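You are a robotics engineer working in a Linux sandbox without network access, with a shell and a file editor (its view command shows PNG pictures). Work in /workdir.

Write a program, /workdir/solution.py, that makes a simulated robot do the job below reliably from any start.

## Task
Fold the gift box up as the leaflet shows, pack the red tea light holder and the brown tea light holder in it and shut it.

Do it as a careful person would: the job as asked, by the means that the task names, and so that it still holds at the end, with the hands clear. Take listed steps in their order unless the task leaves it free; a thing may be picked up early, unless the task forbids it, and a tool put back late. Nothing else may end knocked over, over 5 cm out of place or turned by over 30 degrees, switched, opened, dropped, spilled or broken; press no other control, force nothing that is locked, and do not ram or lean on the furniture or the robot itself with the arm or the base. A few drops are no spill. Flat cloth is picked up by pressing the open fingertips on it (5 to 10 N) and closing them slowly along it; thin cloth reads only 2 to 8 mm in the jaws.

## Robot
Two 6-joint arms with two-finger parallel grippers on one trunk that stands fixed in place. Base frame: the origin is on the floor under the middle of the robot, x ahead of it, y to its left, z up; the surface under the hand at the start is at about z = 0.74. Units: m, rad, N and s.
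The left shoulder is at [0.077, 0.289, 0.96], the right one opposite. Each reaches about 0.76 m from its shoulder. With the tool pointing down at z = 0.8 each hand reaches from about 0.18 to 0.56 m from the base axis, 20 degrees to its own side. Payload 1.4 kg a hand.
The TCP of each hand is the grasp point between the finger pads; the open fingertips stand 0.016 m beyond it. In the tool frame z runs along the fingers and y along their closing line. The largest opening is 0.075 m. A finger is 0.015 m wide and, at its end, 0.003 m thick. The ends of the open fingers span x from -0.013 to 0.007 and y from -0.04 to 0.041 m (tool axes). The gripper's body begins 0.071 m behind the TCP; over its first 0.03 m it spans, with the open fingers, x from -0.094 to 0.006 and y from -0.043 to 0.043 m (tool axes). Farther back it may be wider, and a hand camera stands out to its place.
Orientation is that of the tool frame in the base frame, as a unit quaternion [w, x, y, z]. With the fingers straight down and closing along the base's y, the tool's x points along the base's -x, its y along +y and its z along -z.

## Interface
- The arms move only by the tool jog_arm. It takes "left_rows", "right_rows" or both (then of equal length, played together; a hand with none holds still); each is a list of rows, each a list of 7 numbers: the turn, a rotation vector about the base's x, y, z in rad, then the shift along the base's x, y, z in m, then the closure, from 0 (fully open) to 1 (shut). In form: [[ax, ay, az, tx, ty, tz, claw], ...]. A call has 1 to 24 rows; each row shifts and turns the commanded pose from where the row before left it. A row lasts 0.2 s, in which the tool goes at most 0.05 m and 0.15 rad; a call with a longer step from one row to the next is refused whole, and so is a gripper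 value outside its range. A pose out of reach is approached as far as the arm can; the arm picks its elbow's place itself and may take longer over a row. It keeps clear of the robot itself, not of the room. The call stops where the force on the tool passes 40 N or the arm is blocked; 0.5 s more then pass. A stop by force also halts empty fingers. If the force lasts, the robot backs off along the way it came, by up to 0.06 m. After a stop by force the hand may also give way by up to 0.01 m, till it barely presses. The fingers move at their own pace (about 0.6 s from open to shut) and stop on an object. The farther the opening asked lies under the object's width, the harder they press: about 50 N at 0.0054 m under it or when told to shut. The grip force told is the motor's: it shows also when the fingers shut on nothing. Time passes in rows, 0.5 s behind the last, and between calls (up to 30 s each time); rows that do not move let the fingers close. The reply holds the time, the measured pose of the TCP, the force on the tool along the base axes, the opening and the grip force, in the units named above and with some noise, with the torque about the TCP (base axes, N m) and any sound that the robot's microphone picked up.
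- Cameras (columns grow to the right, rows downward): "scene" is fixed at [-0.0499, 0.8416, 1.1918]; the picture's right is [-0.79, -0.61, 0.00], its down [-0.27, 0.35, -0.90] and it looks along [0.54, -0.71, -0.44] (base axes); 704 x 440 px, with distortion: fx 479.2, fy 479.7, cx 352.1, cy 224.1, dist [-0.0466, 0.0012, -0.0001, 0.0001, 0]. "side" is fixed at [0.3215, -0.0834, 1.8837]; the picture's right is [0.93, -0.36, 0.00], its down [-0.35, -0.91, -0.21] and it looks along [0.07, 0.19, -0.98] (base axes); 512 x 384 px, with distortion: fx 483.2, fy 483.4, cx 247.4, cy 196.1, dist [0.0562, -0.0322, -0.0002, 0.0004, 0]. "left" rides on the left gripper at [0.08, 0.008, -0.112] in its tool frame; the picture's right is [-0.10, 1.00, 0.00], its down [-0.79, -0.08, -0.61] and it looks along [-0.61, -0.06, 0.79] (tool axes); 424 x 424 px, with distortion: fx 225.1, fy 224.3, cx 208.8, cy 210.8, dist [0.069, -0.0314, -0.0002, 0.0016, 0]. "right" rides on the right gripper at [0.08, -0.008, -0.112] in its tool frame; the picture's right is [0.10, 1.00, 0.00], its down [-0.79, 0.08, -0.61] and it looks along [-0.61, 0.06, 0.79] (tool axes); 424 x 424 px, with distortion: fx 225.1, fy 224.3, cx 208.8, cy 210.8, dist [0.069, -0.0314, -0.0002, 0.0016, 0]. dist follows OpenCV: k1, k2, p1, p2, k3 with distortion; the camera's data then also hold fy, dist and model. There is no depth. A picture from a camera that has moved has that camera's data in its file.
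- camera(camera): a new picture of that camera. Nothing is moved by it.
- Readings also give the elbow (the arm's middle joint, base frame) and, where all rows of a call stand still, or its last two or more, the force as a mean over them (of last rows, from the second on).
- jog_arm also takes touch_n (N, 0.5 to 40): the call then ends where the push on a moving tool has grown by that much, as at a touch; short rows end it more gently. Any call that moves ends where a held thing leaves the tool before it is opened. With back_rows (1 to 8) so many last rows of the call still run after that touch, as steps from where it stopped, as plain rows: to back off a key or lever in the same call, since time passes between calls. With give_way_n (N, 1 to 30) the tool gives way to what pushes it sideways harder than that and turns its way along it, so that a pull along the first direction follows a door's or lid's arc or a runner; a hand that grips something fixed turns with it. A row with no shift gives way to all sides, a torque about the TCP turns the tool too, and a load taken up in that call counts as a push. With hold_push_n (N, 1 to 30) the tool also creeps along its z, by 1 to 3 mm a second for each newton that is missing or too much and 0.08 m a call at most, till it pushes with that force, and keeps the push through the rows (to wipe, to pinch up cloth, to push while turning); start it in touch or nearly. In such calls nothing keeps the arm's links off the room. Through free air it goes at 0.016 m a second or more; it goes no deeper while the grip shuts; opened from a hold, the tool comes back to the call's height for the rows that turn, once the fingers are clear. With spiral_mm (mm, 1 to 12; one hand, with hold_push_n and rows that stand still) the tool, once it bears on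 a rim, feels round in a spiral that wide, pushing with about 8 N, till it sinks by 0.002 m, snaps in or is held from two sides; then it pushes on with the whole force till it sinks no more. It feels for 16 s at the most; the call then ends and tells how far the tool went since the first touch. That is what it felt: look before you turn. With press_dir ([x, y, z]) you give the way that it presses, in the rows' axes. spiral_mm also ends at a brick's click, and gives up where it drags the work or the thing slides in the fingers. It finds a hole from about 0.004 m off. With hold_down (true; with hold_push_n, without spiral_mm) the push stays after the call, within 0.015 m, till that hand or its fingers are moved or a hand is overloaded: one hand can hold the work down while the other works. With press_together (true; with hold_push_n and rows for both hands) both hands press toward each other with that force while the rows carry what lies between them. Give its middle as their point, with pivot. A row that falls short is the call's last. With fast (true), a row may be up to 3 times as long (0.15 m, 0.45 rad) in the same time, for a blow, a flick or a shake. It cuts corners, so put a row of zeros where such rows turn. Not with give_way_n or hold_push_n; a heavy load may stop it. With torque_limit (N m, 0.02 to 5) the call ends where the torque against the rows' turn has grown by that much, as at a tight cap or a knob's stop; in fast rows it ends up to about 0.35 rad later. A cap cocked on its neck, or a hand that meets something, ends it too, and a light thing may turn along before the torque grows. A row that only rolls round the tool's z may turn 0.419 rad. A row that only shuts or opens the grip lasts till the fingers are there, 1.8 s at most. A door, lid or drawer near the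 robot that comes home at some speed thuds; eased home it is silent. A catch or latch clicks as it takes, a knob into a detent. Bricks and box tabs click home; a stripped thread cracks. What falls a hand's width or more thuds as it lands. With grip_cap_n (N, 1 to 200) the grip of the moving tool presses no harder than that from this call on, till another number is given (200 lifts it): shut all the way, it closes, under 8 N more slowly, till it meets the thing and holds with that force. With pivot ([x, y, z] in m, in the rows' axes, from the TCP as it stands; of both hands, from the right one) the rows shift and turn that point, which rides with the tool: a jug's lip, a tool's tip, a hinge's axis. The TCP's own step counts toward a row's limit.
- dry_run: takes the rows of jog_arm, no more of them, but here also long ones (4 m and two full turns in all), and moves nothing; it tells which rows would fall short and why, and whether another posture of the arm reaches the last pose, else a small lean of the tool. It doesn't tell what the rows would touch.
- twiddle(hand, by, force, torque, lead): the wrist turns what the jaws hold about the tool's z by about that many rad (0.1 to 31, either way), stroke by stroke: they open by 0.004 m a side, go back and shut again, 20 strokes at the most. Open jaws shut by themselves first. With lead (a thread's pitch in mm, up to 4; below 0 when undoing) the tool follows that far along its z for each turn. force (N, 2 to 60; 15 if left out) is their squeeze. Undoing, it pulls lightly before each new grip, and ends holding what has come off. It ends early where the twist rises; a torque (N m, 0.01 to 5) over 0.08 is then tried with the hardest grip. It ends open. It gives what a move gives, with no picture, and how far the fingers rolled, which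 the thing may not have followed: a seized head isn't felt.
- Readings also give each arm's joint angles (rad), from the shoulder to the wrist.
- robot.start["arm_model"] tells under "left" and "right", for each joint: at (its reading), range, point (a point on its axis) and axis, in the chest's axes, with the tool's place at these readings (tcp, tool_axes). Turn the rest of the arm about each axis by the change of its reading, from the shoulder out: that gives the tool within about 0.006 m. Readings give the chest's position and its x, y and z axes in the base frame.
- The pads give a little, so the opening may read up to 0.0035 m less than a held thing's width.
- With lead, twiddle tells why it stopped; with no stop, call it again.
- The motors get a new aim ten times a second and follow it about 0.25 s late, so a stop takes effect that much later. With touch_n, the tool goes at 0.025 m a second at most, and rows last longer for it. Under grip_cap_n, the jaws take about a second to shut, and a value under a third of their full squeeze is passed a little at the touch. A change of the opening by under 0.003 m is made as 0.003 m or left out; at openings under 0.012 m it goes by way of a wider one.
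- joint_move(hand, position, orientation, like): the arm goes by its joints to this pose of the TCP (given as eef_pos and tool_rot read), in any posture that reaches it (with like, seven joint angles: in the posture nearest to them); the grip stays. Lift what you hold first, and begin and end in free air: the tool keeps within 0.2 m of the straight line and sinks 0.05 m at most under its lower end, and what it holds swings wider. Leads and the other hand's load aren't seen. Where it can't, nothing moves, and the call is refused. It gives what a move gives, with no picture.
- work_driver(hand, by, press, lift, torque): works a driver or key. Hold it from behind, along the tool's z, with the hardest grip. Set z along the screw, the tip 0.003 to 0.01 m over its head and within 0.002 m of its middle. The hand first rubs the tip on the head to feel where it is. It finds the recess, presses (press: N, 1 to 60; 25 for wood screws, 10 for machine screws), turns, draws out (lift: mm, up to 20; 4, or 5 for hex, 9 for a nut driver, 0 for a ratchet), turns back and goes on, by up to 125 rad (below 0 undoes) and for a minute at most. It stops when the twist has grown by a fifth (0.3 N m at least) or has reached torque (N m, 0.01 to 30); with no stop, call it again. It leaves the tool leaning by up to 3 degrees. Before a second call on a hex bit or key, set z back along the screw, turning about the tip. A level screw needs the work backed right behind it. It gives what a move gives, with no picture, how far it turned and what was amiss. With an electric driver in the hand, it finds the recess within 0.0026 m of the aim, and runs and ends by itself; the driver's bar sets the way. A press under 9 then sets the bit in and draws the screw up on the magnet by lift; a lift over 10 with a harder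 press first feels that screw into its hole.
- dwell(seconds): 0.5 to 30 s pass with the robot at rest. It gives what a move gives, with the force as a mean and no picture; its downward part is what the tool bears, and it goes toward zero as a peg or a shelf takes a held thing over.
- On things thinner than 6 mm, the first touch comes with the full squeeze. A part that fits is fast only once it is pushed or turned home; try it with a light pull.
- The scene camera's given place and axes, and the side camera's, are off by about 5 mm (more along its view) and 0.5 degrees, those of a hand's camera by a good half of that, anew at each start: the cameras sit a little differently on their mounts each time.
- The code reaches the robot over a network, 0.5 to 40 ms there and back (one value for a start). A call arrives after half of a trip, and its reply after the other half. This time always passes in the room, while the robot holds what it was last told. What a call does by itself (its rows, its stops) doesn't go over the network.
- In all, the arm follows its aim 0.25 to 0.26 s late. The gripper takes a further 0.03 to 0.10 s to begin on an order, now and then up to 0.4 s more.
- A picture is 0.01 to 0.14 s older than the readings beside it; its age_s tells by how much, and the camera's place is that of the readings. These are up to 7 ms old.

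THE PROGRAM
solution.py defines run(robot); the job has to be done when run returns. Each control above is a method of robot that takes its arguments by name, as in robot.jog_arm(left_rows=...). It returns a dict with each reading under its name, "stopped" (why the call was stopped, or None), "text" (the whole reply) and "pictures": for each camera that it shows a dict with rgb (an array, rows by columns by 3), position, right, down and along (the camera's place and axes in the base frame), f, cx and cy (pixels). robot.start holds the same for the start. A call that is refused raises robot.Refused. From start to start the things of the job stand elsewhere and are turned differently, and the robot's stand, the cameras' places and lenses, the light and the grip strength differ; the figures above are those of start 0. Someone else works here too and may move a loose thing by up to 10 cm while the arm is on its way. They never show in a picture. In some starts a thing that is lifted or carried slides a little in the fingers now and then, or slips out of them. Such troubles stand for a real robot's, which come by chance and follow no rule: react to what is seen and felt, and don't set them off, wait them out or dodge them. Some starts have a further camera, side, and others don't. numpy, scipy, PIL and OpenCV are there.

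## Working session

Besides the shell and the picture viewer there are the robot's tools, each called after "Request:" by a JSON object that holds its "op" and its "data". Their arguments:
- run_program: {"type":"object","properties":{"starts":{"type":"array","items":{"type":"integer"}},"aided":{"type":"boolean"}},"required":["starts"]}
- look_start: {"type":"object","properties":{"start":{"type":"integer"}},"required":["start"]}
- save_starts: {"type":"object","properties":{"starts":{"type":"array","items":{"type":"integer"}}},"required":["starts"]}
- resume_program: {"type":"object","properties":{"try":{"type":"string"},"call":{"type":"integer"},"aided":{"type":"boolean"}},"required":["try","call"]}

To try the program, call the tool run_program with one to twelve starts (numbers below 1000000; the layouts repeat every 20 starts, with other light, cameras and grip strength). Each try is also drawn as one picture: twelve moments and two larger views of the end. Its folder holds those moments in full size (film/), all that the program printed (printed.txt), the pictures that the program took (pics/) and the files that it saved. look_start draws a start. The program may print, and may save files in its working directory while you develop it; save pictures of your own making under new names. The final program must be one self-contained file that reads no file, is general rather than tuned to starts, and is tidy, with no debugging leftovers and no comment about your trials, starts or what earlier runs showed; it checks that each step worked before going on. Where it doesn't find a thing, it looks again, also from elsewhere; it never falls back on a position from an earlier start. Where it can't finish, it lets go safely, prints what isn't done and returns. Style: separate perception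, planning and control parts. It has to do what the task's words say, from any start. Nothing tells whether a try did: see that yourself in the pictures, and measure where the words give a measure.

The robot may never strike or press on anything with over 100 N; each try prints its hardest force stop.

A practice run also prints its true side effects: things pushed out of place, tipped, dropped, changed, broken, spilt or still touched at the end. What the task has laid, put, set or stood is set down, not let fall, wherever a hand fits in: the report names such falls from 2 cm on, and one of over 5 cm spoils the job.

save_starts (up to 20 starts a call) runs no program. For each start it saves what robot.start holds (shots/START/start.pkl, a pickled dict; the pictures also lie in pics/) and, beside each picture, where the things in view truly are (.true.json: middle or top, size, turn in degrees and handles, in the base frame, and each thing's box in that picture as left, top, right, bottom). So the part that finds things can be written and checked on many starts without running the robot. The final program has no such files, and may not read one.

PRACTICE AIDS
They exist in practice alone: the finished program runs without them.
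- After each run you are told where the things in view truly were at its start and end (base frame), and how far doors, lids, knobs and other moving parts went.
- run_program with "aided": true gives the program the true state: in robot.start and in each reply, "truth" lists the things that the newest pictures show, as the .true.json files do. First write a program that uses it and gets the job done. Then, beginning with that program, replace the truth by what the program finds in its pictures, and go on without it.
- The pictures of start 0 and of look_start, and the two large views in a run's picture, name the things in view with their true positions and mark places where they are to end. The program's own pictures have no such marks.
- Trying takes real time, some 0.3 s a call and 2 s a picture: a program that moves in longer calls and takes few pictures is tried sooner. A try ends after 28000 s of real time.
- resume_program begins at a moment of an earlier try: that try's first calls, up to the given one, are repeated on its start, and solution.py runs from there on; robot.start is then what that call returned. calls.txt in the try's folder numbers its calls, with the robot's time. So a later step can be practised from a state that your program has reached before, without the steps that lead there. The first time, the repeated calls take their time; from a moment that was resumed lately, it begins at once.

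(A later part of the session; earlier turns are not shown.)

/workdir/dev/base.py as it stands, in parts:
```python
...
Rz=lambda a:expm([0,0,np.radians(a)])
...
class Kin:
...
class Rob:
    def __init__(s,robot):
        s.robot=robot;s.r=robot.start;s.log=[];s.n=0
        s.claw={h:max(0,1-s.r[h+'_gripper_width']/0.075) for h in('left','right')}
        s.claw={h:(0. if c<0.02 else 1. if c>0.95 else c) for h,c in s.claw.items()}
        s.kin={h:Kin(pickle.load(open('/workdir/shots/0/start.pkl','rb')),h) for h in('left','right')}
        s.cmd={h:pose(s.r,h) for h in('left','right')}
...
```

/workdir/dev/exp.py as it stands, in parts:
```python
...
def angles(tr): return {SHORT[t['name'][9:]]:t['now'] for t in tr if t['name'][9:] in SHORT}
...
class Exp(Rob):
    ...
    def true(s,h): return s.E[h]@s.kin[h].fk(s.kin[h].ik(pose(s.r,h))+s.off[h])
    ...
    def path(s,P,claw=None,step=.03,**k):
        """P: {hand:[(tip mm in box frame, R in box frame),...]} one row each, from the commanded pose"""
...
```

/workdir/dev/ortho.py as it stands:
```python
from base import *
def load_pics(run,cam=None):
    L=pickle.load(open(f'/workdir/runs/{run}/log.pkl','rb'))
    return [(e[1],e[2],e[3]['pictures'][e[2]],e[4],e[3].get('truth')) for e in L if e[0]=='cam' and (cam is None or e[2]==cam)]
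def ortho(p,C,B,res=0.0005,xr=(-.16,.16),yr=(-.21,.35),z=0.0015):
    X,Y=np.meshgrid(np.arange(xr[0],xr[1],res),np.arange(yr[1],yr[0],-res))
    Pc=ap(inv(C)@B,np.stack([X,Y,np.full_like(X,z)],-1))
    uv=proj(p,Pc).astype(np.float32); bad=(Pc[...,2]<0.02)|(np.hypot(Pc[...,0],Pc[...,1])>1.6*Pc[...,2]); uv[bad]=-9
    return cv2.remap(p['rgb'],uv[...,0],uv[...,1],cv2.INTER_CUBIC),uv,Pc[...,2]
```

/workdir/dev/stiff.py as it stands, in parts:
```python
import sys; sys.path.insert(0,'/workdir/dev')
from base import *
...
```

View /workdir/start0/pics/000_scene.png

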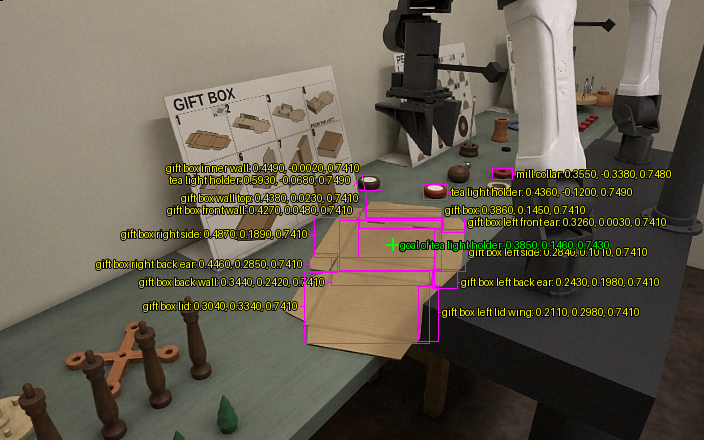

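View /workdir/view/mosaic.png

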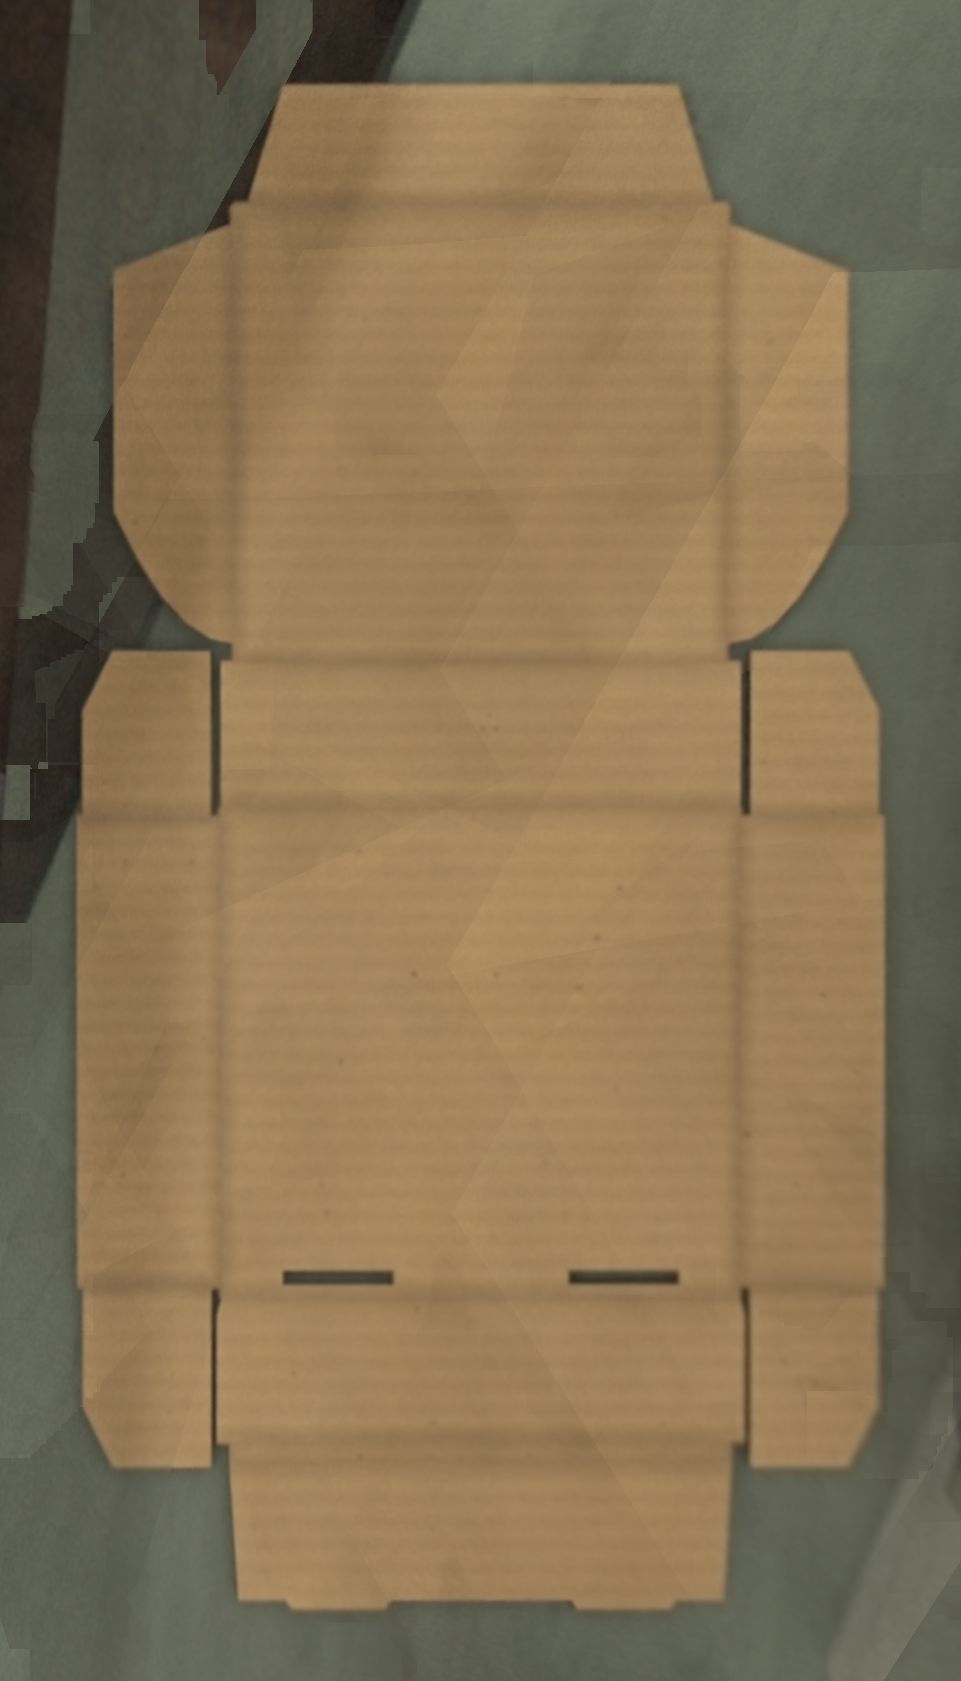

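```bash
cd /workdir; cat dev/ba.py dev/fit0.py dev/tips.py dev/coll.py; ls view; python3 -c "
import json
d=json.load(open('shots/0/pics/000_side.true.json')) if __import__('os').path.exists('shots/0/pics/000_side.true.json') else None
print(json.dumps(d)[:5000])"
```

```text
from fit0 import *
from scipy.sparse import lil_matrix
V=dict(a=(0,-181),b=(31,-181),c=(33,-184),d=(65,-184),e=(67,-181),f=(82,-181),g=(84.5,-130),h=(90.5,-137),i=(124,-137),j=(134,-118),k=(134,-78.3),k2=(135,-78.3),l2=(135,78.3),l=(133.5,78.3),m=(133.5,114),n=(124,133),o=(89,133),p=(93,136),q=(105,149),r=(114,163),s=(120.5,179),t=(120.5,261),u=(82.5,276),v=(78,283),w=(67,320.5),x=(0,320.5),
 s1=(88.8,-80),s2=(88.8,-128),s3=(88,81),s4=(88,129),s5=(31,-73),s6=(66,-73))
E_=[('a','b'),('c','d'),('e','f'),('f','g'),('h','i'),('i','j'),('j','k'),('k2','l2'),('l','m'),('m','n'),('n','o'),('p','q'),('q','r'),('r','s'),('s','t'),('t','u'),('v','w'),('w','x')]
RID=[('s1','s2'),('s3','s4'),('s5','s6')]
CRE=[((86.5,-70),(86.5,70)),((0,81.8),(78,81.8)),((0,129.7),(76,129.7)),((0,282.2),(70,282.2)),((82.5,145),(82.5,268)),((94,78.3),(128,78.3)),((94,-78.3),(128,-78.3)),((0,-81.8),(26,-81.8))]
keys=list(V);X0=np.array([V[k] for k in keys],float)
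S=[]
for kind,L in((0,E_),(1,RID)):
  for a,b in L:
    ia,ib=keys.index(a),keys.index(b);ln=np.linalg.norm(X0[ia]-X0[ib])
    for s in np.arange(2.5,ln-2,2.5):
        for m in(1,-1):S.append((kind,ia,ib,s/ln,m))
nfree=len(X0)
for a,b in CRE:
    X0=np.vstack([X0,a,b]);ln=np.linalg.norm(X0[-1]-X0[-2])
    for s in np.arange(0,ln,3):
        for m in(1,-1):S.append((2,len(X0)-2,len(X0)-1,s/ln,m))
S=np.array(S);kind=S[:,0].astype(int);ia=S[:,1].astype(int);ib=S[:,2].astype(int)
def pts(X):
    q=X[ia]+(X[ib]-X[ia])*S[:,3:4];t=X[ib]-X[ia];t/=np.linalg.norm(t,axis=1)[:,None]
    return np.c_[q[:,0]*S[:,4],q[:,1],np.full(len(q),1.5)]/1000,np.c_[t[:,1]*S[:,4],-t[:,0],0*t[:,0]]
def match(p,CB,X,rg):
    im=p['rgb'].astype(np.float32);f=cv2.GaussianBlur(im[...,0]-im[...,2],(0,0),.8);lum=cv2.GaussianBlur(np.log(im[...,0]+5),(0,0),1.2)
    dark=cv2.dilate(cv2.morphologyEx(((im.max(2)<70)*(f<12)).astype(np.uint8),cv2.MORPH_OPEN,np.ones((5,5))),np.ones((11,11),np.uint8))
    P,N=pts(X);Pc=ap(CB,P);uv=proj(p,Pc);t=proj(p,ap(CB,P+np.cross(N,[0,0,1])*.001))-uv;n=np.c_[-t[:,1],t[:,0]];n/=np.linalg.norm(n,axis=1)[:,None]
    sc=((proj(p,ap(CB,P+N*.001))-uv)*n).sum(1);n*=np.sign(sc)[:,None]
    s=np.arange(-rg-4,rg+4.1,.5);Q=uv[:,None]+n[:,None]*s[None,:,None]
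    sm=lambda I,o=1,cv=np.nan:np.mean([map_coordinates(I,[Q[...,1]+k*n[:,0:1],Q[...,0]-k*n[:,1:2]],order=o,cval=cv) for k in(-1,0,1)],0)
    v=sm(f);l=sm(lum);dk=sm(dark.astype(float),0,1)
    g=np.where(kind[:,None]==0,(v[:,6:-10]-v[:,10:-6])/14,(l[:,:-16]+l[:,16:]-2*l[:,8:-8])/np.where(kind==1,.2,.06)[:,None])
    g=np.nan_to_num(g)*(dk[:,8:-8]==0);k=g[:,1:-1].argmax(1)+1;i=np.arange(len(k))
    a,b,c=g[i,k-1],g[i,k],g[i,k+1];off=s[8:-8][k]+.5*np.clip((a-c)/(2*(a-2*b+c)-1e-9),-1,1)
    ok=(b>1)&(Pc[:,2]>.03)&(np.hypot(Pc[:,0],Pc[:,1])<1.3*Pc[:,2])&(a>0)&(c>0)&(b>=a)&(b>=c)&(abs(sc)>.45)
    # edges whose side face is seen: the silhouette is the lower edge
    eye=inv(CB)[:3,3];low=((eye-P)*N).sum(1)>0
    return np.where(ok)[0],(uv+n*off[:,None])[ok],n[ok],low[ok]&(kind[ok]==0)
if __name__=='__main__':
    views=[]
    for run,B,nmax in(('003_start0',T(Rz(23.2),[.3857,.1452,.7415]),33),('004_start19',T(Rz(4.8),[.3462,.0268,.7415]),92)):
        for n,c,p,r,tr in load_pics(run):
            if n>nmax or c not in('left','right'):continue
            CB,e,m=fit(p,inv(camT(p))@B)
            if e<.55 and m>130 and np.linalg.norm((B@inv(CB))[:3,3]-p['position'])<.03: views.append([run,n,c,p,r,B,CB])
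    print(len(views));X=X0.copy();zl=0.
    for rg in(4,3,2.5,2.5):
        Ms=[match(v[3],v[6],X,rg) for v in views];nv=len(views)
        def res(x):
            XX=X.copy();XX[:nfree]+=x[:2*nfree].reshape(-1,2);P,N=pts(XX);out=[]
            for k,(v,(idx,tg,n,low)) in enumerate(zip(views,Ms)):
                y=x[2*nfree+1+6*k:][:6];Pi=P[idx].copy();Pi[low,2]-=(zl+x[2*nfree])/1000
                out.append(((proj(v[3],ap(T(expm(y[:3]/1000),y[3:]/1000)@v[6],Pi))-tg)*n).sum(1)*np.where(kind[idx]==2,.6,1))
            return np.concatenate(out+[(XX-X0)[:nfree].ravel()*.3])
        m=sum(len(a[0]) for a in Ms);sp=lil_matrix((m+2*nfree,2*nfree+1+6*nv),dtype=int);o=0;sp[:,:2*nfree+1]=1
        for k,a in enumerate(Ms):sp[o:o+len(a[0]),2*nfree+1+6*k:2*nfree+7+6*k]=1;o+=len(a[0])
        o=least_squares(res,np.zeros(sp.shape[1]),jac_sparsity=sp,loss='soft_l1',f_scale=.3,max_nfev=12,x_scale='jac',diff_step=None)
        X[:nfree]+=o.x[:2*nfree].reshape(-1,2);zl+=o.x[2*nfree]
        for k,v in enumerate(views):y=o.x[2*nfree+1+6*k:][:6];v[6]=T(expm(y[:3]/1000),y[3:]/1000)@v[6]
        kk=np.concatenate([kind[a[0]] for a in Ms]);print(rg,m,zl,[np.median(abs(o.fun[:m][kk==j])).round(2) for j in range(3)])
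    print({k:tuple(float(a) for a in X[i].round(1)) for i,k in enumerate(keys)})
    pickle.dump(views,open('views.pkl','wb'))
    acc=0;W=0
    for run,n,c,p,r,B,CB in views:
        o,uv,z=ortho(p,B@inv(CB),B,res=.0003333);fing=((o.max(2)<85)&(o[...,0].astype(int)-o[...,2]<12)).astype(np.uint8)
        fing=cv2.dilate(cv2.morphologyEx(fing,cv2.MORPH_OPEN,np.ones((19,19),np.uint8)),np.ones((41,41),np.uint8))
        w=(uv.min(2)>3)*(uv.max(2)<420)*(uv[...,1]<240)*(1-fing)/z**6
        acc=acc+o*w[...,None];W=W+w
    cv2.imwrite('/workdir/view/mosaic.png',(acc/(W[...,None]+1e-9)).astype(np.uint8)[...,::-1])
from ortho import *
from scipy.optimize import least_squares
from scipy.ndimage import map_coordinates
HALF=[(0,-181),(33,-181),(35,-184),(68,-184),(70,-181),(83,-181),(83,-136.6),None,(87.5,-136.5),(126,-136.5),(135,-118),(135,114),(125,132),(88,132),None,(90,136),(104,148),(114,162),(120,178),(120,262),(82.5,277),None,(78,283),(68,321),(0,321)]
def samples(H,step=3):
    P=[];N=[]
    for a,b in zip(H[:-1],H[1:]):
        if a is None or b is None: continue
        a=np.array(a,float);b=np.array(b,float);L=np.linalg.norm(b-a)
        if L<6: continue
        t=(b-a)/L
        for s in np.arange(2.5,L-2,step):
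            for m in(1,-1):
                q=a+t*s;P.append([m*q[0],q[1],1.5]);N.append([m*t[1],-t[0],0])
    return np.array(P)/1000,np.array(N)
def fit(p,CB,H=HALF,ranges=(25,25,14,8,4,3,3)):
    im=cv2.GaussianBlur(p['rgb'].astype(np.float32),(0,0),0.8)
    f=im[...,0]-im[...,2]; dark=cv2.dilate((im.max(2)<62).astype(np.uint8)*(f<12),np.ones((7,7),np.uint8))
    P,N=samples(H)
    for rg in ranges:
        Pc=ap(CB,P);uv=proj(p,Pc);tn=np.cross(N,[0,0,1]);t=proj(p,ap(CB,P+tn*.001))-uv;n=np.c_[-t[:,1],t[:,0]];n/=np.linalg.norm(n,axis=1)[:,None]
        n*=np.sign(((proj(p,ap(CB,P+N*.001))-uv)*n).sum(1))[:,None]
        s=np.arange(-rg-2,rg+2.1,.5);S=uv[:,None]+n[:,None]*s[None,:,None]
        v=map_coordinates(f,[S[...,1],S[...,0]],order=1,cval=np.nan);dk=map_coordinates(dark,[S[...,1],S[...,0]],order=0)
        g=np.nan_to_num(v[:,:-4]-v[:,4:])*(dk[:,2:-2]==0);k=g[:,1:-1].argmax(1)+1;i=np.arange(len(k))
        a,b,c=g[i,k-1],g[i,k],g[i,k+1];off=s[2:-2][k]+.5*np.clip((a-c)/(2*(a-2*b+c)-1e-9),-1,1)
        ok=(b>14)&(Pc[:,2]>.03)&(np.hypot(Pc[:,0],Pc[:,1])<1.5*Pc[:,2])&(a>0)&(c>0)
        tg=uv+n*off[:,None]
        def res(x):
            M=T(expm(x[:3]),x[3:])@CB
            return np.r_[((proj(p,ap(M,P[ok]))-tg[ok])*n[ok]).sum(1),x[:3]*5,x[3:]*30]
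        o=least_squares(res,np.zeros(6),loss='cauchy',f_scale=max(.5,rg/5));CB=T(expm(o.x[:3]),o.x[3:])@CB
    return CB,np.median(abs(o.fun)),ok.sum()
if __name__=='__main__':
    import sys; sys.path.append('/workdir/tools')
    P=load_pics('003_start0','left');B=T(Rz(23.2),[.3857,.1452,.7415])
    acc=0;W=0;out=[]
    for n,c,p,r,tr in P:
        C=camT(p);CB,e,m=fit(p,inv(C)@B);Ct=B@inv(CB)
        print(n,round(e,2),m,'dp',(Ct[:3,3]-C[:3,3])*1000,'dr',np.degrees(logm(Ct[:3,:3]@C[:3,:3].T)),'tcp',(ap(Ct@inv(C),r['left_eef_pos'])-r['left_eef_pos'])*1000)
        if e>.5 or m<70: continue
        o,uv,z=ortho(p,Ct,B);fing=cv2.dilate(((o.max(2)<75)&(o[...,0].astype(int)-o[...,2]<10)).astype(np.uint8),np.ones((1,1),np.uint8))
        fing=cv2.dilate(cv2.morphologyEx(fing,cv2.MORPH_OPEN,np.ones((13,13),np.uint8)),np.ones((25,25),np.uint8))
        w=(uv.min(2)>3)*(uv.max(2)<420)*(uv[...,1]<260)*(1-fing)/z**6
        acc=acc+o*w[...,None];W=W+w
    o=(acc/(W[...,None]+1e-9)).astype(np.uint8)[...,::-1].copy()
    cv2.imwrite('/workdir/view/mosaic.png',o)
from base import *
from scipy.optimize import least_squares
def find_tips(p,Tc,w=0.075):
    """apex pixel of each open finger"""
    im=p['rgb'].astype(np.float32);g=cv2.GaussianBlur(im.max(2),(0,0),.7);out=[]
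    for sy in(-1,1):
        e=proj(p,ap(inv(Tc),np.array([[.004,sy*(w/2+.001),.016],[.002,sy*(w/2+.002),-.005]])));c=e[0];d=e[0]-e[1];d/=np.linalg.norm(d)
        x0,y0=int(c[0])-22,int(c[1])-20;k=4
        sub=cv2.resize(g[y0:y0+50,x0:x0+44],None,fx=k,fy=k,interpolation=cv2.INTER_CUBIC)
        th,m=cv2.threshold(sub.astype(np.uint8),0,1,cv2.THRESH_BINARY_INV+cv2.THRESH_OTSU)
        dk=np.median(sub[m>0]);m=(sub<min(th,dk+.5*(np.percentile(sub[m==0],20)-dk))).astype(np.uint8)
        n,lab,stt,_=cv2.connectedComponentsWithStats(m);l=np.bincount(lab[-1][lab[-1]>0]).argmax()
        ys,xs=np.nonzero(lab==l);q=np.c_[(xs+.5)/k-.5+x0,(ys+.5)/k-.5+y0];s=q@d;top=q[s>s.max()-1.5]
        a=top.mean(0);out.append(a+d*(s.max()-a@d))
    return np.array(out)
if __name__=='__main__':
    D=[]
    for s in range(20):
        d=pickle.load(open(f'/workdir/shots/{s}/start.pkl','rb'))
        for h in('left','right'):
            p=d['pictures'][h];Tc=inv(pose(d,h))@camT(p);uv=find_tips(p,Tc);r=rays(p,uv)@Tc[:3,:3].T
            def res(x):
                P=np.array([[x[0],x[1]-.0385,x[2]],[x[0],x[1]+.0385,x[2]]]);return (proj(p,ap(inv(Tc),P))-uv).ravel()
            o=least_squares(res,[0,0,0.016]);D.append(np.r_[o.x*1000,np.abs(o.fun).max()])
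    D=np.array(D);print(D.round(1).reshape(20,8));ok=D[:,3]<1.5;print(np.median(D[ok],0),D[ok].std(0))
from base import *
SPH=np.array([[6,6,0,9,17,1,1],[6,1,13,-5,9,1,1],[6,5,4,-35,18,1,1],[6,-36,15,-30,15,1,1],[6,7,25,-54,13,1,1],[6,-45,26,-57,14,1,1],[6,-93,22,-61,16,1,1],[6,-3,46,-92,12,1,0],[6,-91,43,-84,13,1,0],[6,-46,34,-111,14,1,0],[6,-42,0,-158,37,0,0],[6,-46,0,-170,39,0,0],[6,88,0,-128,22,0,0],[6,23,0,-130,18,0,0],[6,-99,0,-114,13,0,0],[4,-71,0,-7,42,0,0],[4,-17,0,-51,50,0,0],[4,0,0,-91,57,0,0],[3,16,0,-64,36,0,0],[3,-5,0,-129,38,0,0]],float)
def spheres(K,M,claw):
    q=K.ik(M)
    if q is None: return None
    F=K.frames(q);W0=np.array([K.P[5][0],K.P[4][1],K.P[4][2]]);fr={6:M,4:F[3]@T(p=W0),3:F[2]@T(p=K.P[3])};out=[]
    for l,x,y,z,r,m,f in SPH:
        for sg in((1,-1) if m else(1,)): out.append(np.r_[ap(fr[l],np.array([x,sg*(y+f*37.5*(1-claw)),z])/1000)*1000,r])
    return np.array(out)
def body_clear(S):
    e=np.stack([S[:,0]-168.2,np.maximum(783.6-S[:,2],S[:,2]-876.8)],-1)
    return (np.linalg.norm(np.maximum(e,0),axis=1)+np.minimum(e.max(1),0)-S[:,3]).min()+16.4
def arm_clear(A,B): return (np.linalg.norm(A[:,None,:3]-B[:,:3],axis=2)-A[:,None,3]-B[:,3]).min()+16.4
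a.png
mosaic.png
scenes.png
sides.png
{"time_s": 0.0, "things": [{"name": "gift box", "centre": [0.386, 0.145, 0.741], "size": [0.173, 0.163, 0.003], "yaw": 23.0, "tilt": 0, "foot_top_z": [0.74, 0.743], "box": [192, 190, 291, 248]}, {"name": "tea light holder", "centre": [0.436, -0.12, 0.749], "size": [0.057, 0.057, 0.019], "yaw": 142.0, "tilt": 0, "foot_top_z": [0.74, 0.759], "box": [290, 284, 316, 309]}, {"name": "gift box inside", "top": [0.385, 0.146, 0.743], "size": [0.146, 0.126], "yaw": 23.0}, {"name": "tea light holder", "centre": [0.593, -0.068, 0.749], "size": [0.057, 0.057, 0.019], "yaw": -109.0, "tilt": 0, "foot_top_z": [0.74, 0.759], "box": [345, 238, 371, 263]}, {"name": "gift box left side", "centre": [0.284, 0.101, 0.741], "moves": "turns", "axis": [-0.39, 0.92, 0.0], "pivot": [0.306, 0.111, 0.741], "now": 0.0, "shut_open": [90.0, 0.0], "box": [178, 200, 238, 262]}, {"name": "gift box left back ear", "centre": [0.243, 0.198, 0.741], "handles": [[0.243, 0.221, 0.741]], "moves": "turns", "axis": [0.92, 0.39, 0.0], "pivot": [0.253, 0.173, 0.741], "now": 0.0, "shut_open": [90.0, 0.0], "box": [168, 185, 192, 212]}, {"name": "gift box left front ear", "centre": [0.326, 0.003, 0.741], "handles": [[0.344, -0.015, 0.741]], "moves": "turns", "axis": [-0.92, -0.39, 0.0], "pivot": [0.314, 0.029, 0.741], "now": -0.0, "shut_open": [90.0, 0.0], "box": [224, 248, 255, 276]}, {"name": "gift box back wall", "centre": [0.344, 0.242, 0.741], "moves": "turns", "axis": [0.92, 0.39, 0.0], "pivot": [0.353, 0.22, 0.741], "now": -0.0, "shut_open": [90.0, 0.0], "box": [179, 175, 202, 199]}, {"name": "gift box front wall", "centre": [0.427, 0.048, 0.741], "moves": "turns", "axis": [-0.92, -0.39, 0.0], "pivot": [0.418, 0.07, 0.741], "now": -0.0, "shut_open": [90.0, 0.0], "box": [239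, 198, 306, 263]}, {"name": "gift box wall top", "centre": [0.438, 0.023, 0.741], "moves": "turns", "axis": [-0.92, -0.39, 0.0], "pivot": [0.437, 0.026, 0.741], "now": -0.0, "shut_open": [90.0, 0.0], "box": [254, 213, 306, 264]}, {"name": "gift box inner wall", "centre": [0.449, -0.002, 0.741], "handles": [[0.455, -0.017, 0.741]], "moves": "turns", "axis": [-0.92, -0.39, 0.0], "pivot": [0.439, 0.02, 0.741], "now": 0.0, "shut_open": [90.0, 0.0], "box": [256, 215, 320, 277]}, {"name": "gift box right side", "centre": [0.487, 0.189, 0.741], "moves": "turns", "axis": [0.39, -0.92, 0.0], "pivot": [0.465, 0.179, 0.741], "now": 0.0, "shut_open": [90.0, 0.0], "box": [251, 139, 304, 197]}, {"name": "mill collar", "centre": [0.355, -0.338, 0.748], "size": [0.051, 0.051, 0.016], "yaw": -90.0, "tilt": 0, "foot_top_z": [0.74, 0.756]}, {"name": "gift box left lid wing", "centre": [0.211, 0.298, 0.741], "handles": [[0.194, 0.302, 0.741]], "moves": "turns", "axis": [-0.39, 0.92, 0.0], "pivot": [0.229, 0.302, 0.741], "now": 0.0, "shut_open": [90.0, 0.0], "box": [132, 154, 178, 185]}, {"name": "gift box right back ear", "centre": [0.446, 0.285, 0.741], "handles": [[0.434, 0.302, 0.741]], "moves": "turns", "axis": [0.92, 0.39, 0.0], "pivot": [0.457, 0.261, 0.741], "now": 0.0, "shut_open": [90.0, 0.0], "box": [233, 127, 258, 144]}, {"name": "gift box lid", "centre": [0.304, 0.334, 0.741], "moves": "turns", "axis": [0.92, 0.39, 0.0], "pivot": [0.334, 0.264, 0.741], "now": -0.0, "shut_open": [90.0, 0.0], "box": [157, 97, 218, 184]}]}
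```

```bash
cd /workdir
cat > /tmp/lay.py <<'E'
import sys; sys.path.insert(0,'/workdir/dev')
from base import *
H=[(0,-185),(81,-182),(84,-130),(90,-138),(122,-138),(132.5,-118),(134.5,78),(132.5,113),(122,133),(85,134),(103,147),(122,179),(122,260),(82,275),(77,282),(66,321),(0,321)]
P=np.array(H+[(-x,y) for x,y in H[::-1]])/1000
ims=[]
for s in range(20):
    D={}
    for f in glob.glob(f'/workdir/shots/{s}/pics/*.true.json'):
        for t in json.load(open(f))['things']:
            if 'size' in t and 'centre' in t: D[(t['name'],tuple(t['centre']))]=t
    im=np.full((230,440,3),255,np.uint8)
    px=lambda p:(int((0.75-p[1])*330),int((0.72-p[0])*330))
    for x in(.2,.3,.4,.5,.6): cv2.line(im,px((x,1)),px((x,-1)),(225,225,225))
    cv2.line(im,px((0,0)),px((1,0)),(225,225,225))
    for y in(.3,-.3): cv2.circle(im,px((.06,y)),4,(0,0,0),-1);cv2.circle(im,px((.06,y)),int(.49*330),(200,220,200))
    for (n,c),t in D.items():
        if n=='gift box':
            Q=P@Rz(t['yaw'])[:2,:2].T+c[:2];cv2.polylines(im,[np.array([px(q) for q in Q])],True,(0,100,200))
        else: cv2.circle(im,px(c),int(t['size'][0]*165),(0,0,255) if n=='tea light holder' else (255,0,0));
    cv2.putText(im,str(s),(3,15),0,.5,(0,0,0));cv2.rectangle(im,(0,0),(439,229),(0,0,0));ims.append(im)
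    if s<2: print({n for n,c in D})
cv2.imwrite('/workdir/view/a.png',np.vstack([np.hstack(ims[i:i+4]) for i in range(0,20,4)]))
d=pickle.load(open('/workdir/shots/0/start.pkl','rb'))
for h in('left','right'):
    K=Kin(d,h);print(K.P,K.A,K.T0,K.lim,sep='\n')
print([k for k in d],[k for k in d['pictures']['left']])
E
python3 /tmp/lay.py
```

```text
{'mill collar', 'tea light holder', 'gift box'}
{'gift box leaflet', 'mill knob', 'tea light holder', 'gift box', 'mill foot', 'mill head', 'mill collar'}
[[ 0.06    0.3     0.9192]
 [ 0.08    0.3     0.9601]
 [ 0.08    0.3     1.2241]
 [ 0.0199  0.3     1.4691]
 [-0.0195  0.3     1.5431]
 [ 0.0199  0.2647  1.5431]]
[[ 0.      0.     -1.    ]
 [-0.      1.      0.    ]
 [-0.      1.     -0.    ]
 [-0.      1.      0.    ]
 [-1.     -0.      0.0002]
 [ 0.      1.      0.    ]]
[[ 1.      0.0002  0.      0.0639]
 [ 0.     -0.     -1.      0.1337]
 [-0.0002  1.     -0.      1.5431]
 [ 0.      0.      0.      1.    ]]
[[-2.5831  3.0194]
 [-1.5359  2.0595]
 [ 0.0349  3.0543]
 [-1.5359  1.5359]
 [ 0.0349  3.1067]
 [-2.0595  2.0595]]
[[ 0.06   -0.3     0.9192]
 [ 0.0799 -0.3     0.9601]
 [ 0.08   -0.2999  1.2241]
 [ 0.02   -0.3     1.469 ]
 [-0.0195 -0.3     1.543 ]
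 [ 0.02   -0.2648  1.5431]]
[[ 0.      0.      1.    ]
 [-0.0001  1.      0.    ]
 [-0.0001  1.      0.    ]
 [-0.0001  1.     -0.    ]
 [ 1.      0.0001  0.    ]
 [-0.0001  1.     -0.    ]]
[[ 1.     -0.     -0.      0.0639]
 [ 0.     -0.      1.     -0.1338]
 [-0.     -1.     -0.      1.543 ]
 [ 0.      0.      0.      1.    ]]
[[-2.5831  3.0194]
 [-1.5359  2.0595]
 [ 0.0349  3.0543]
 [-1.5359  1.5359]
 [ 0.0349  3.1067]
 [-2.0595  2.0595]]
['stopped', 'text', 'clock', 'left_eef_pos', 'left_tool_rot', 'left_wrist_force', 'left_moment', 'left_gripper_width', 'left_grasp_force', 'left_joint angles', 'left_elbow', 'right_eef_pos', 'right_tool_rot', 'right_wrist_force', 'right_moment', 'right_gripper_width', 'right_grasp_force', 'right_joint angles', 'right_elbow', 'chest position', 'chest axes', 'pictures', 'arm_model'] ['position', 'right', 'down', 'along', 'f', 'cx', 'cy', 'fy', 'dist', 'model', 'age_s', 'rgb']
```

View /workdir/view/a.png

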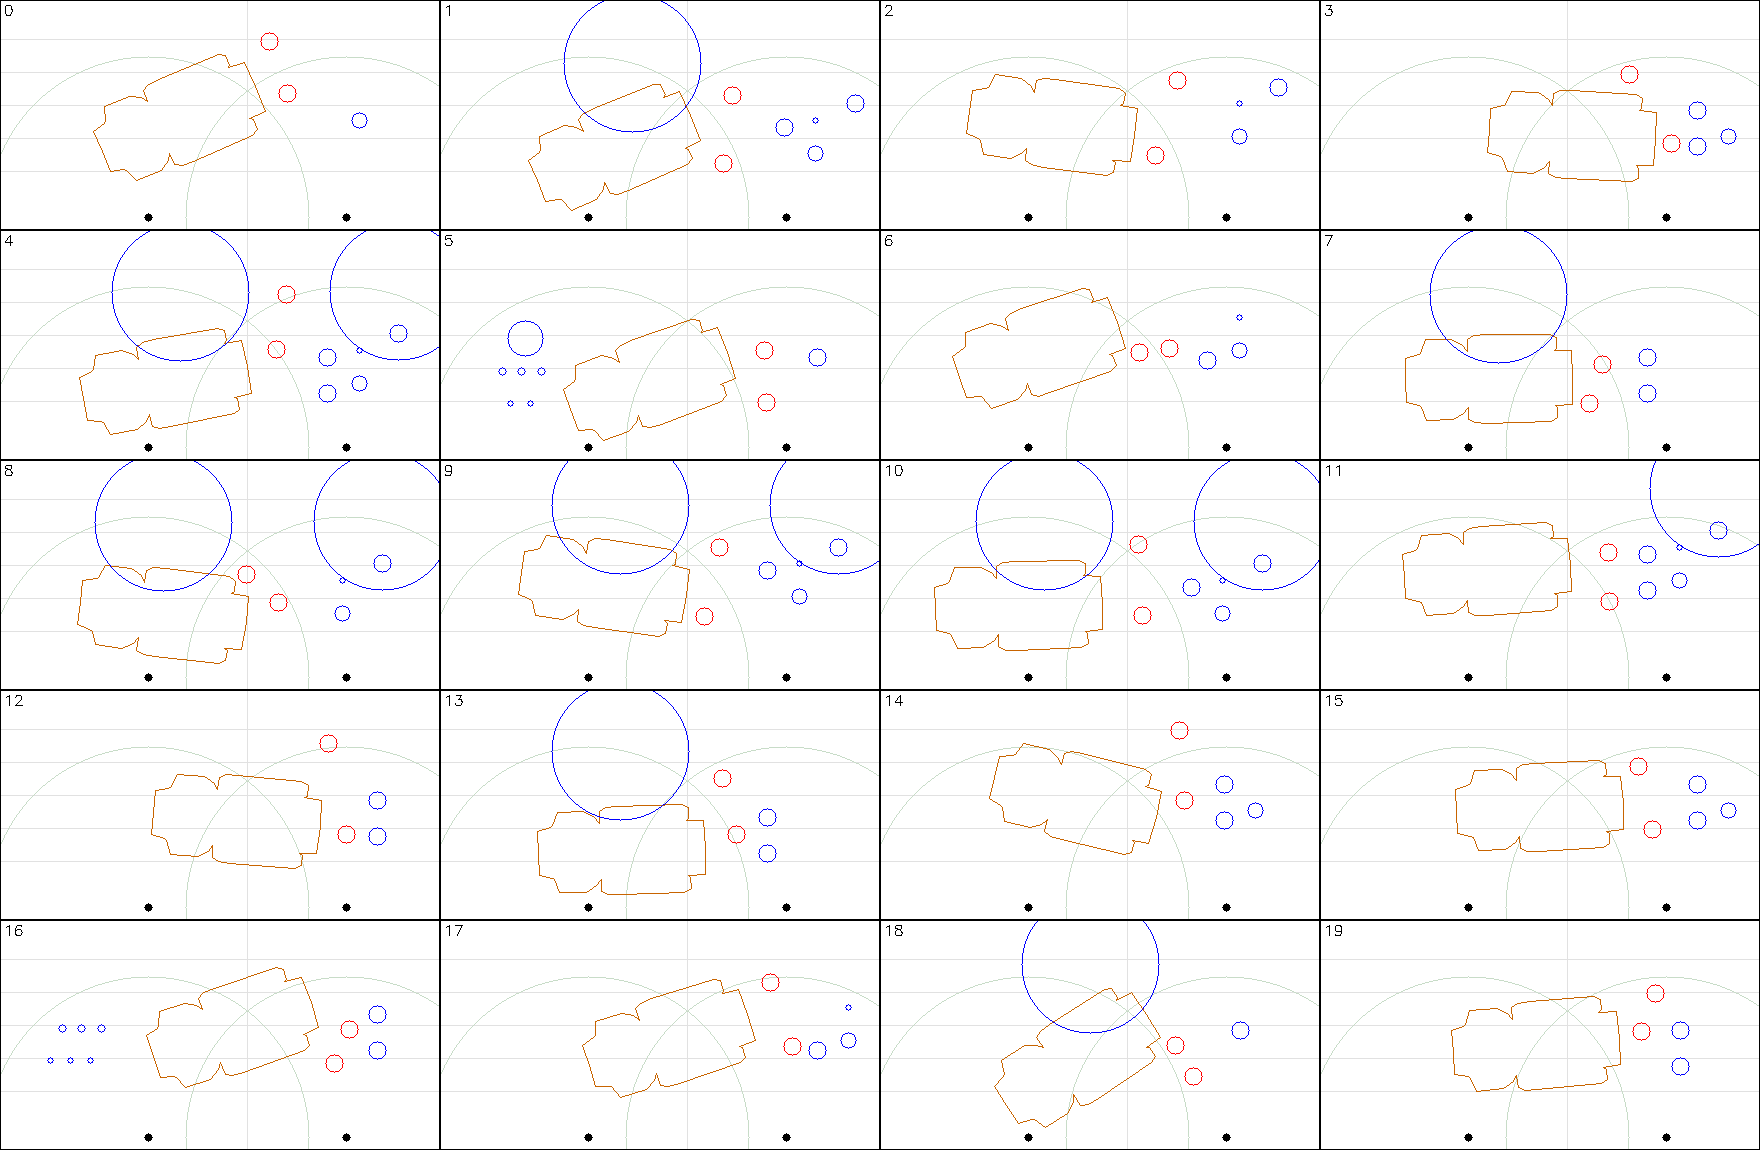

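```bash
cd /workdir; cat > /tmp/v.py <<'E'
import sys; sys.path.insert(0,'/workdir/dev')
from exp import *
L=pickle.load(open('/workdir/runs/021_start15/log.pkl','rb'))
P=[l for l in L if l[0]=='cam' and l[2]=='left']
for l in P: print(l[1],{k:v for k,v in angles(l[3]['truth']).items() if abs(v)>.5},l[3]['left_gripper_width'])
ims=[cv2.resize(P[i][3]['pictures']['left']['rgb'][...,::-1],None,fx=2,fy=2,interpolation=cv2.INTER_CUBIC) for i in(6,-1)]
cv2.imwrite('/workdir/view/a.png',np.hstack(ims))
E
python3 /tmp/v.py
```

```text
Traceback (most recent call last):
  File "/tmp/v.py", line 5, in <module>
    for l in P: print(l[1],{k:v for k,v in angles(l[3]['truth']).items() if abs(v)>.5},l[3]['left_gripper_width'])
                                                                                       ~~~~^^^^^^^^^^^^^^^^^^^^^^
KeyError: 'left_gripper_width'
```

View /workdir/view/a.png

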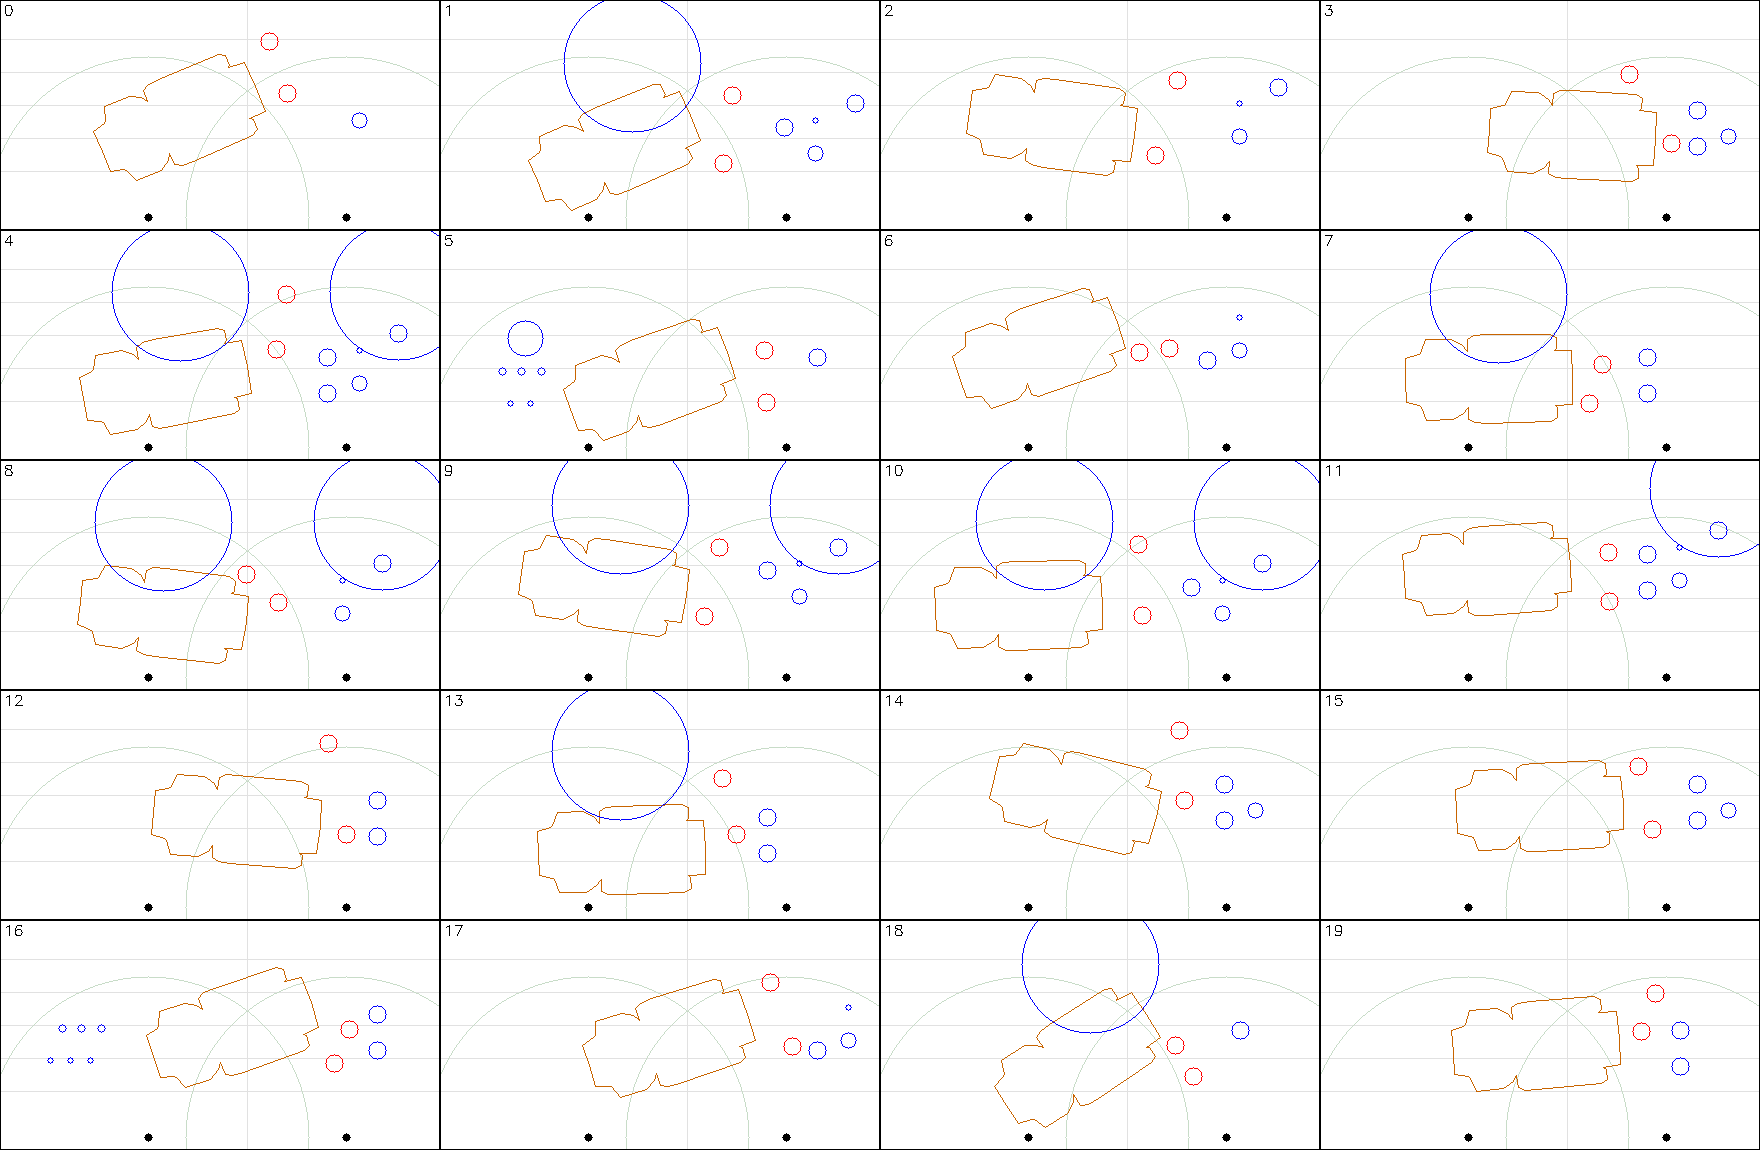

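```bash
cd /workdir; sed -i "s/l\[3\]\['left_gripper_width'\]/l[4]['left_gripper_width']/" /tmp/v.py; echo "print([k for k in P[0][3]], P[0][3]['text'][:600])" >> /tmp/v.py; python3 /tmp/v.py
```

```text
2 {} 0.075
4 {} 0.075
6 {} 0.059
8 {} 0.059
11 {} 0.0583
20 {'RW': 10.3} 0.0531
29 {'RW': 11.5} 0.052
38 {'RW': 20.3} 0.0527
47 {'RW': 27.5} 0.0746
49 {'RW': 27.5} 0.0746
59 {'RW': 26.7} 0.075
61 {'RW': 26.7} 0.075
73 {'RW': 53.3} 0.075
75 {'RW': 53.3} 0.075
88 {'RW': 64.6} 0.075
90 {'RW': 64.6} 0.075
102 {'RW': 74.9} 0.075
104 {'RW': 74.9} 0.075
['stopped', 'text', 'taken', 'truth', 'pictures'] taken
```

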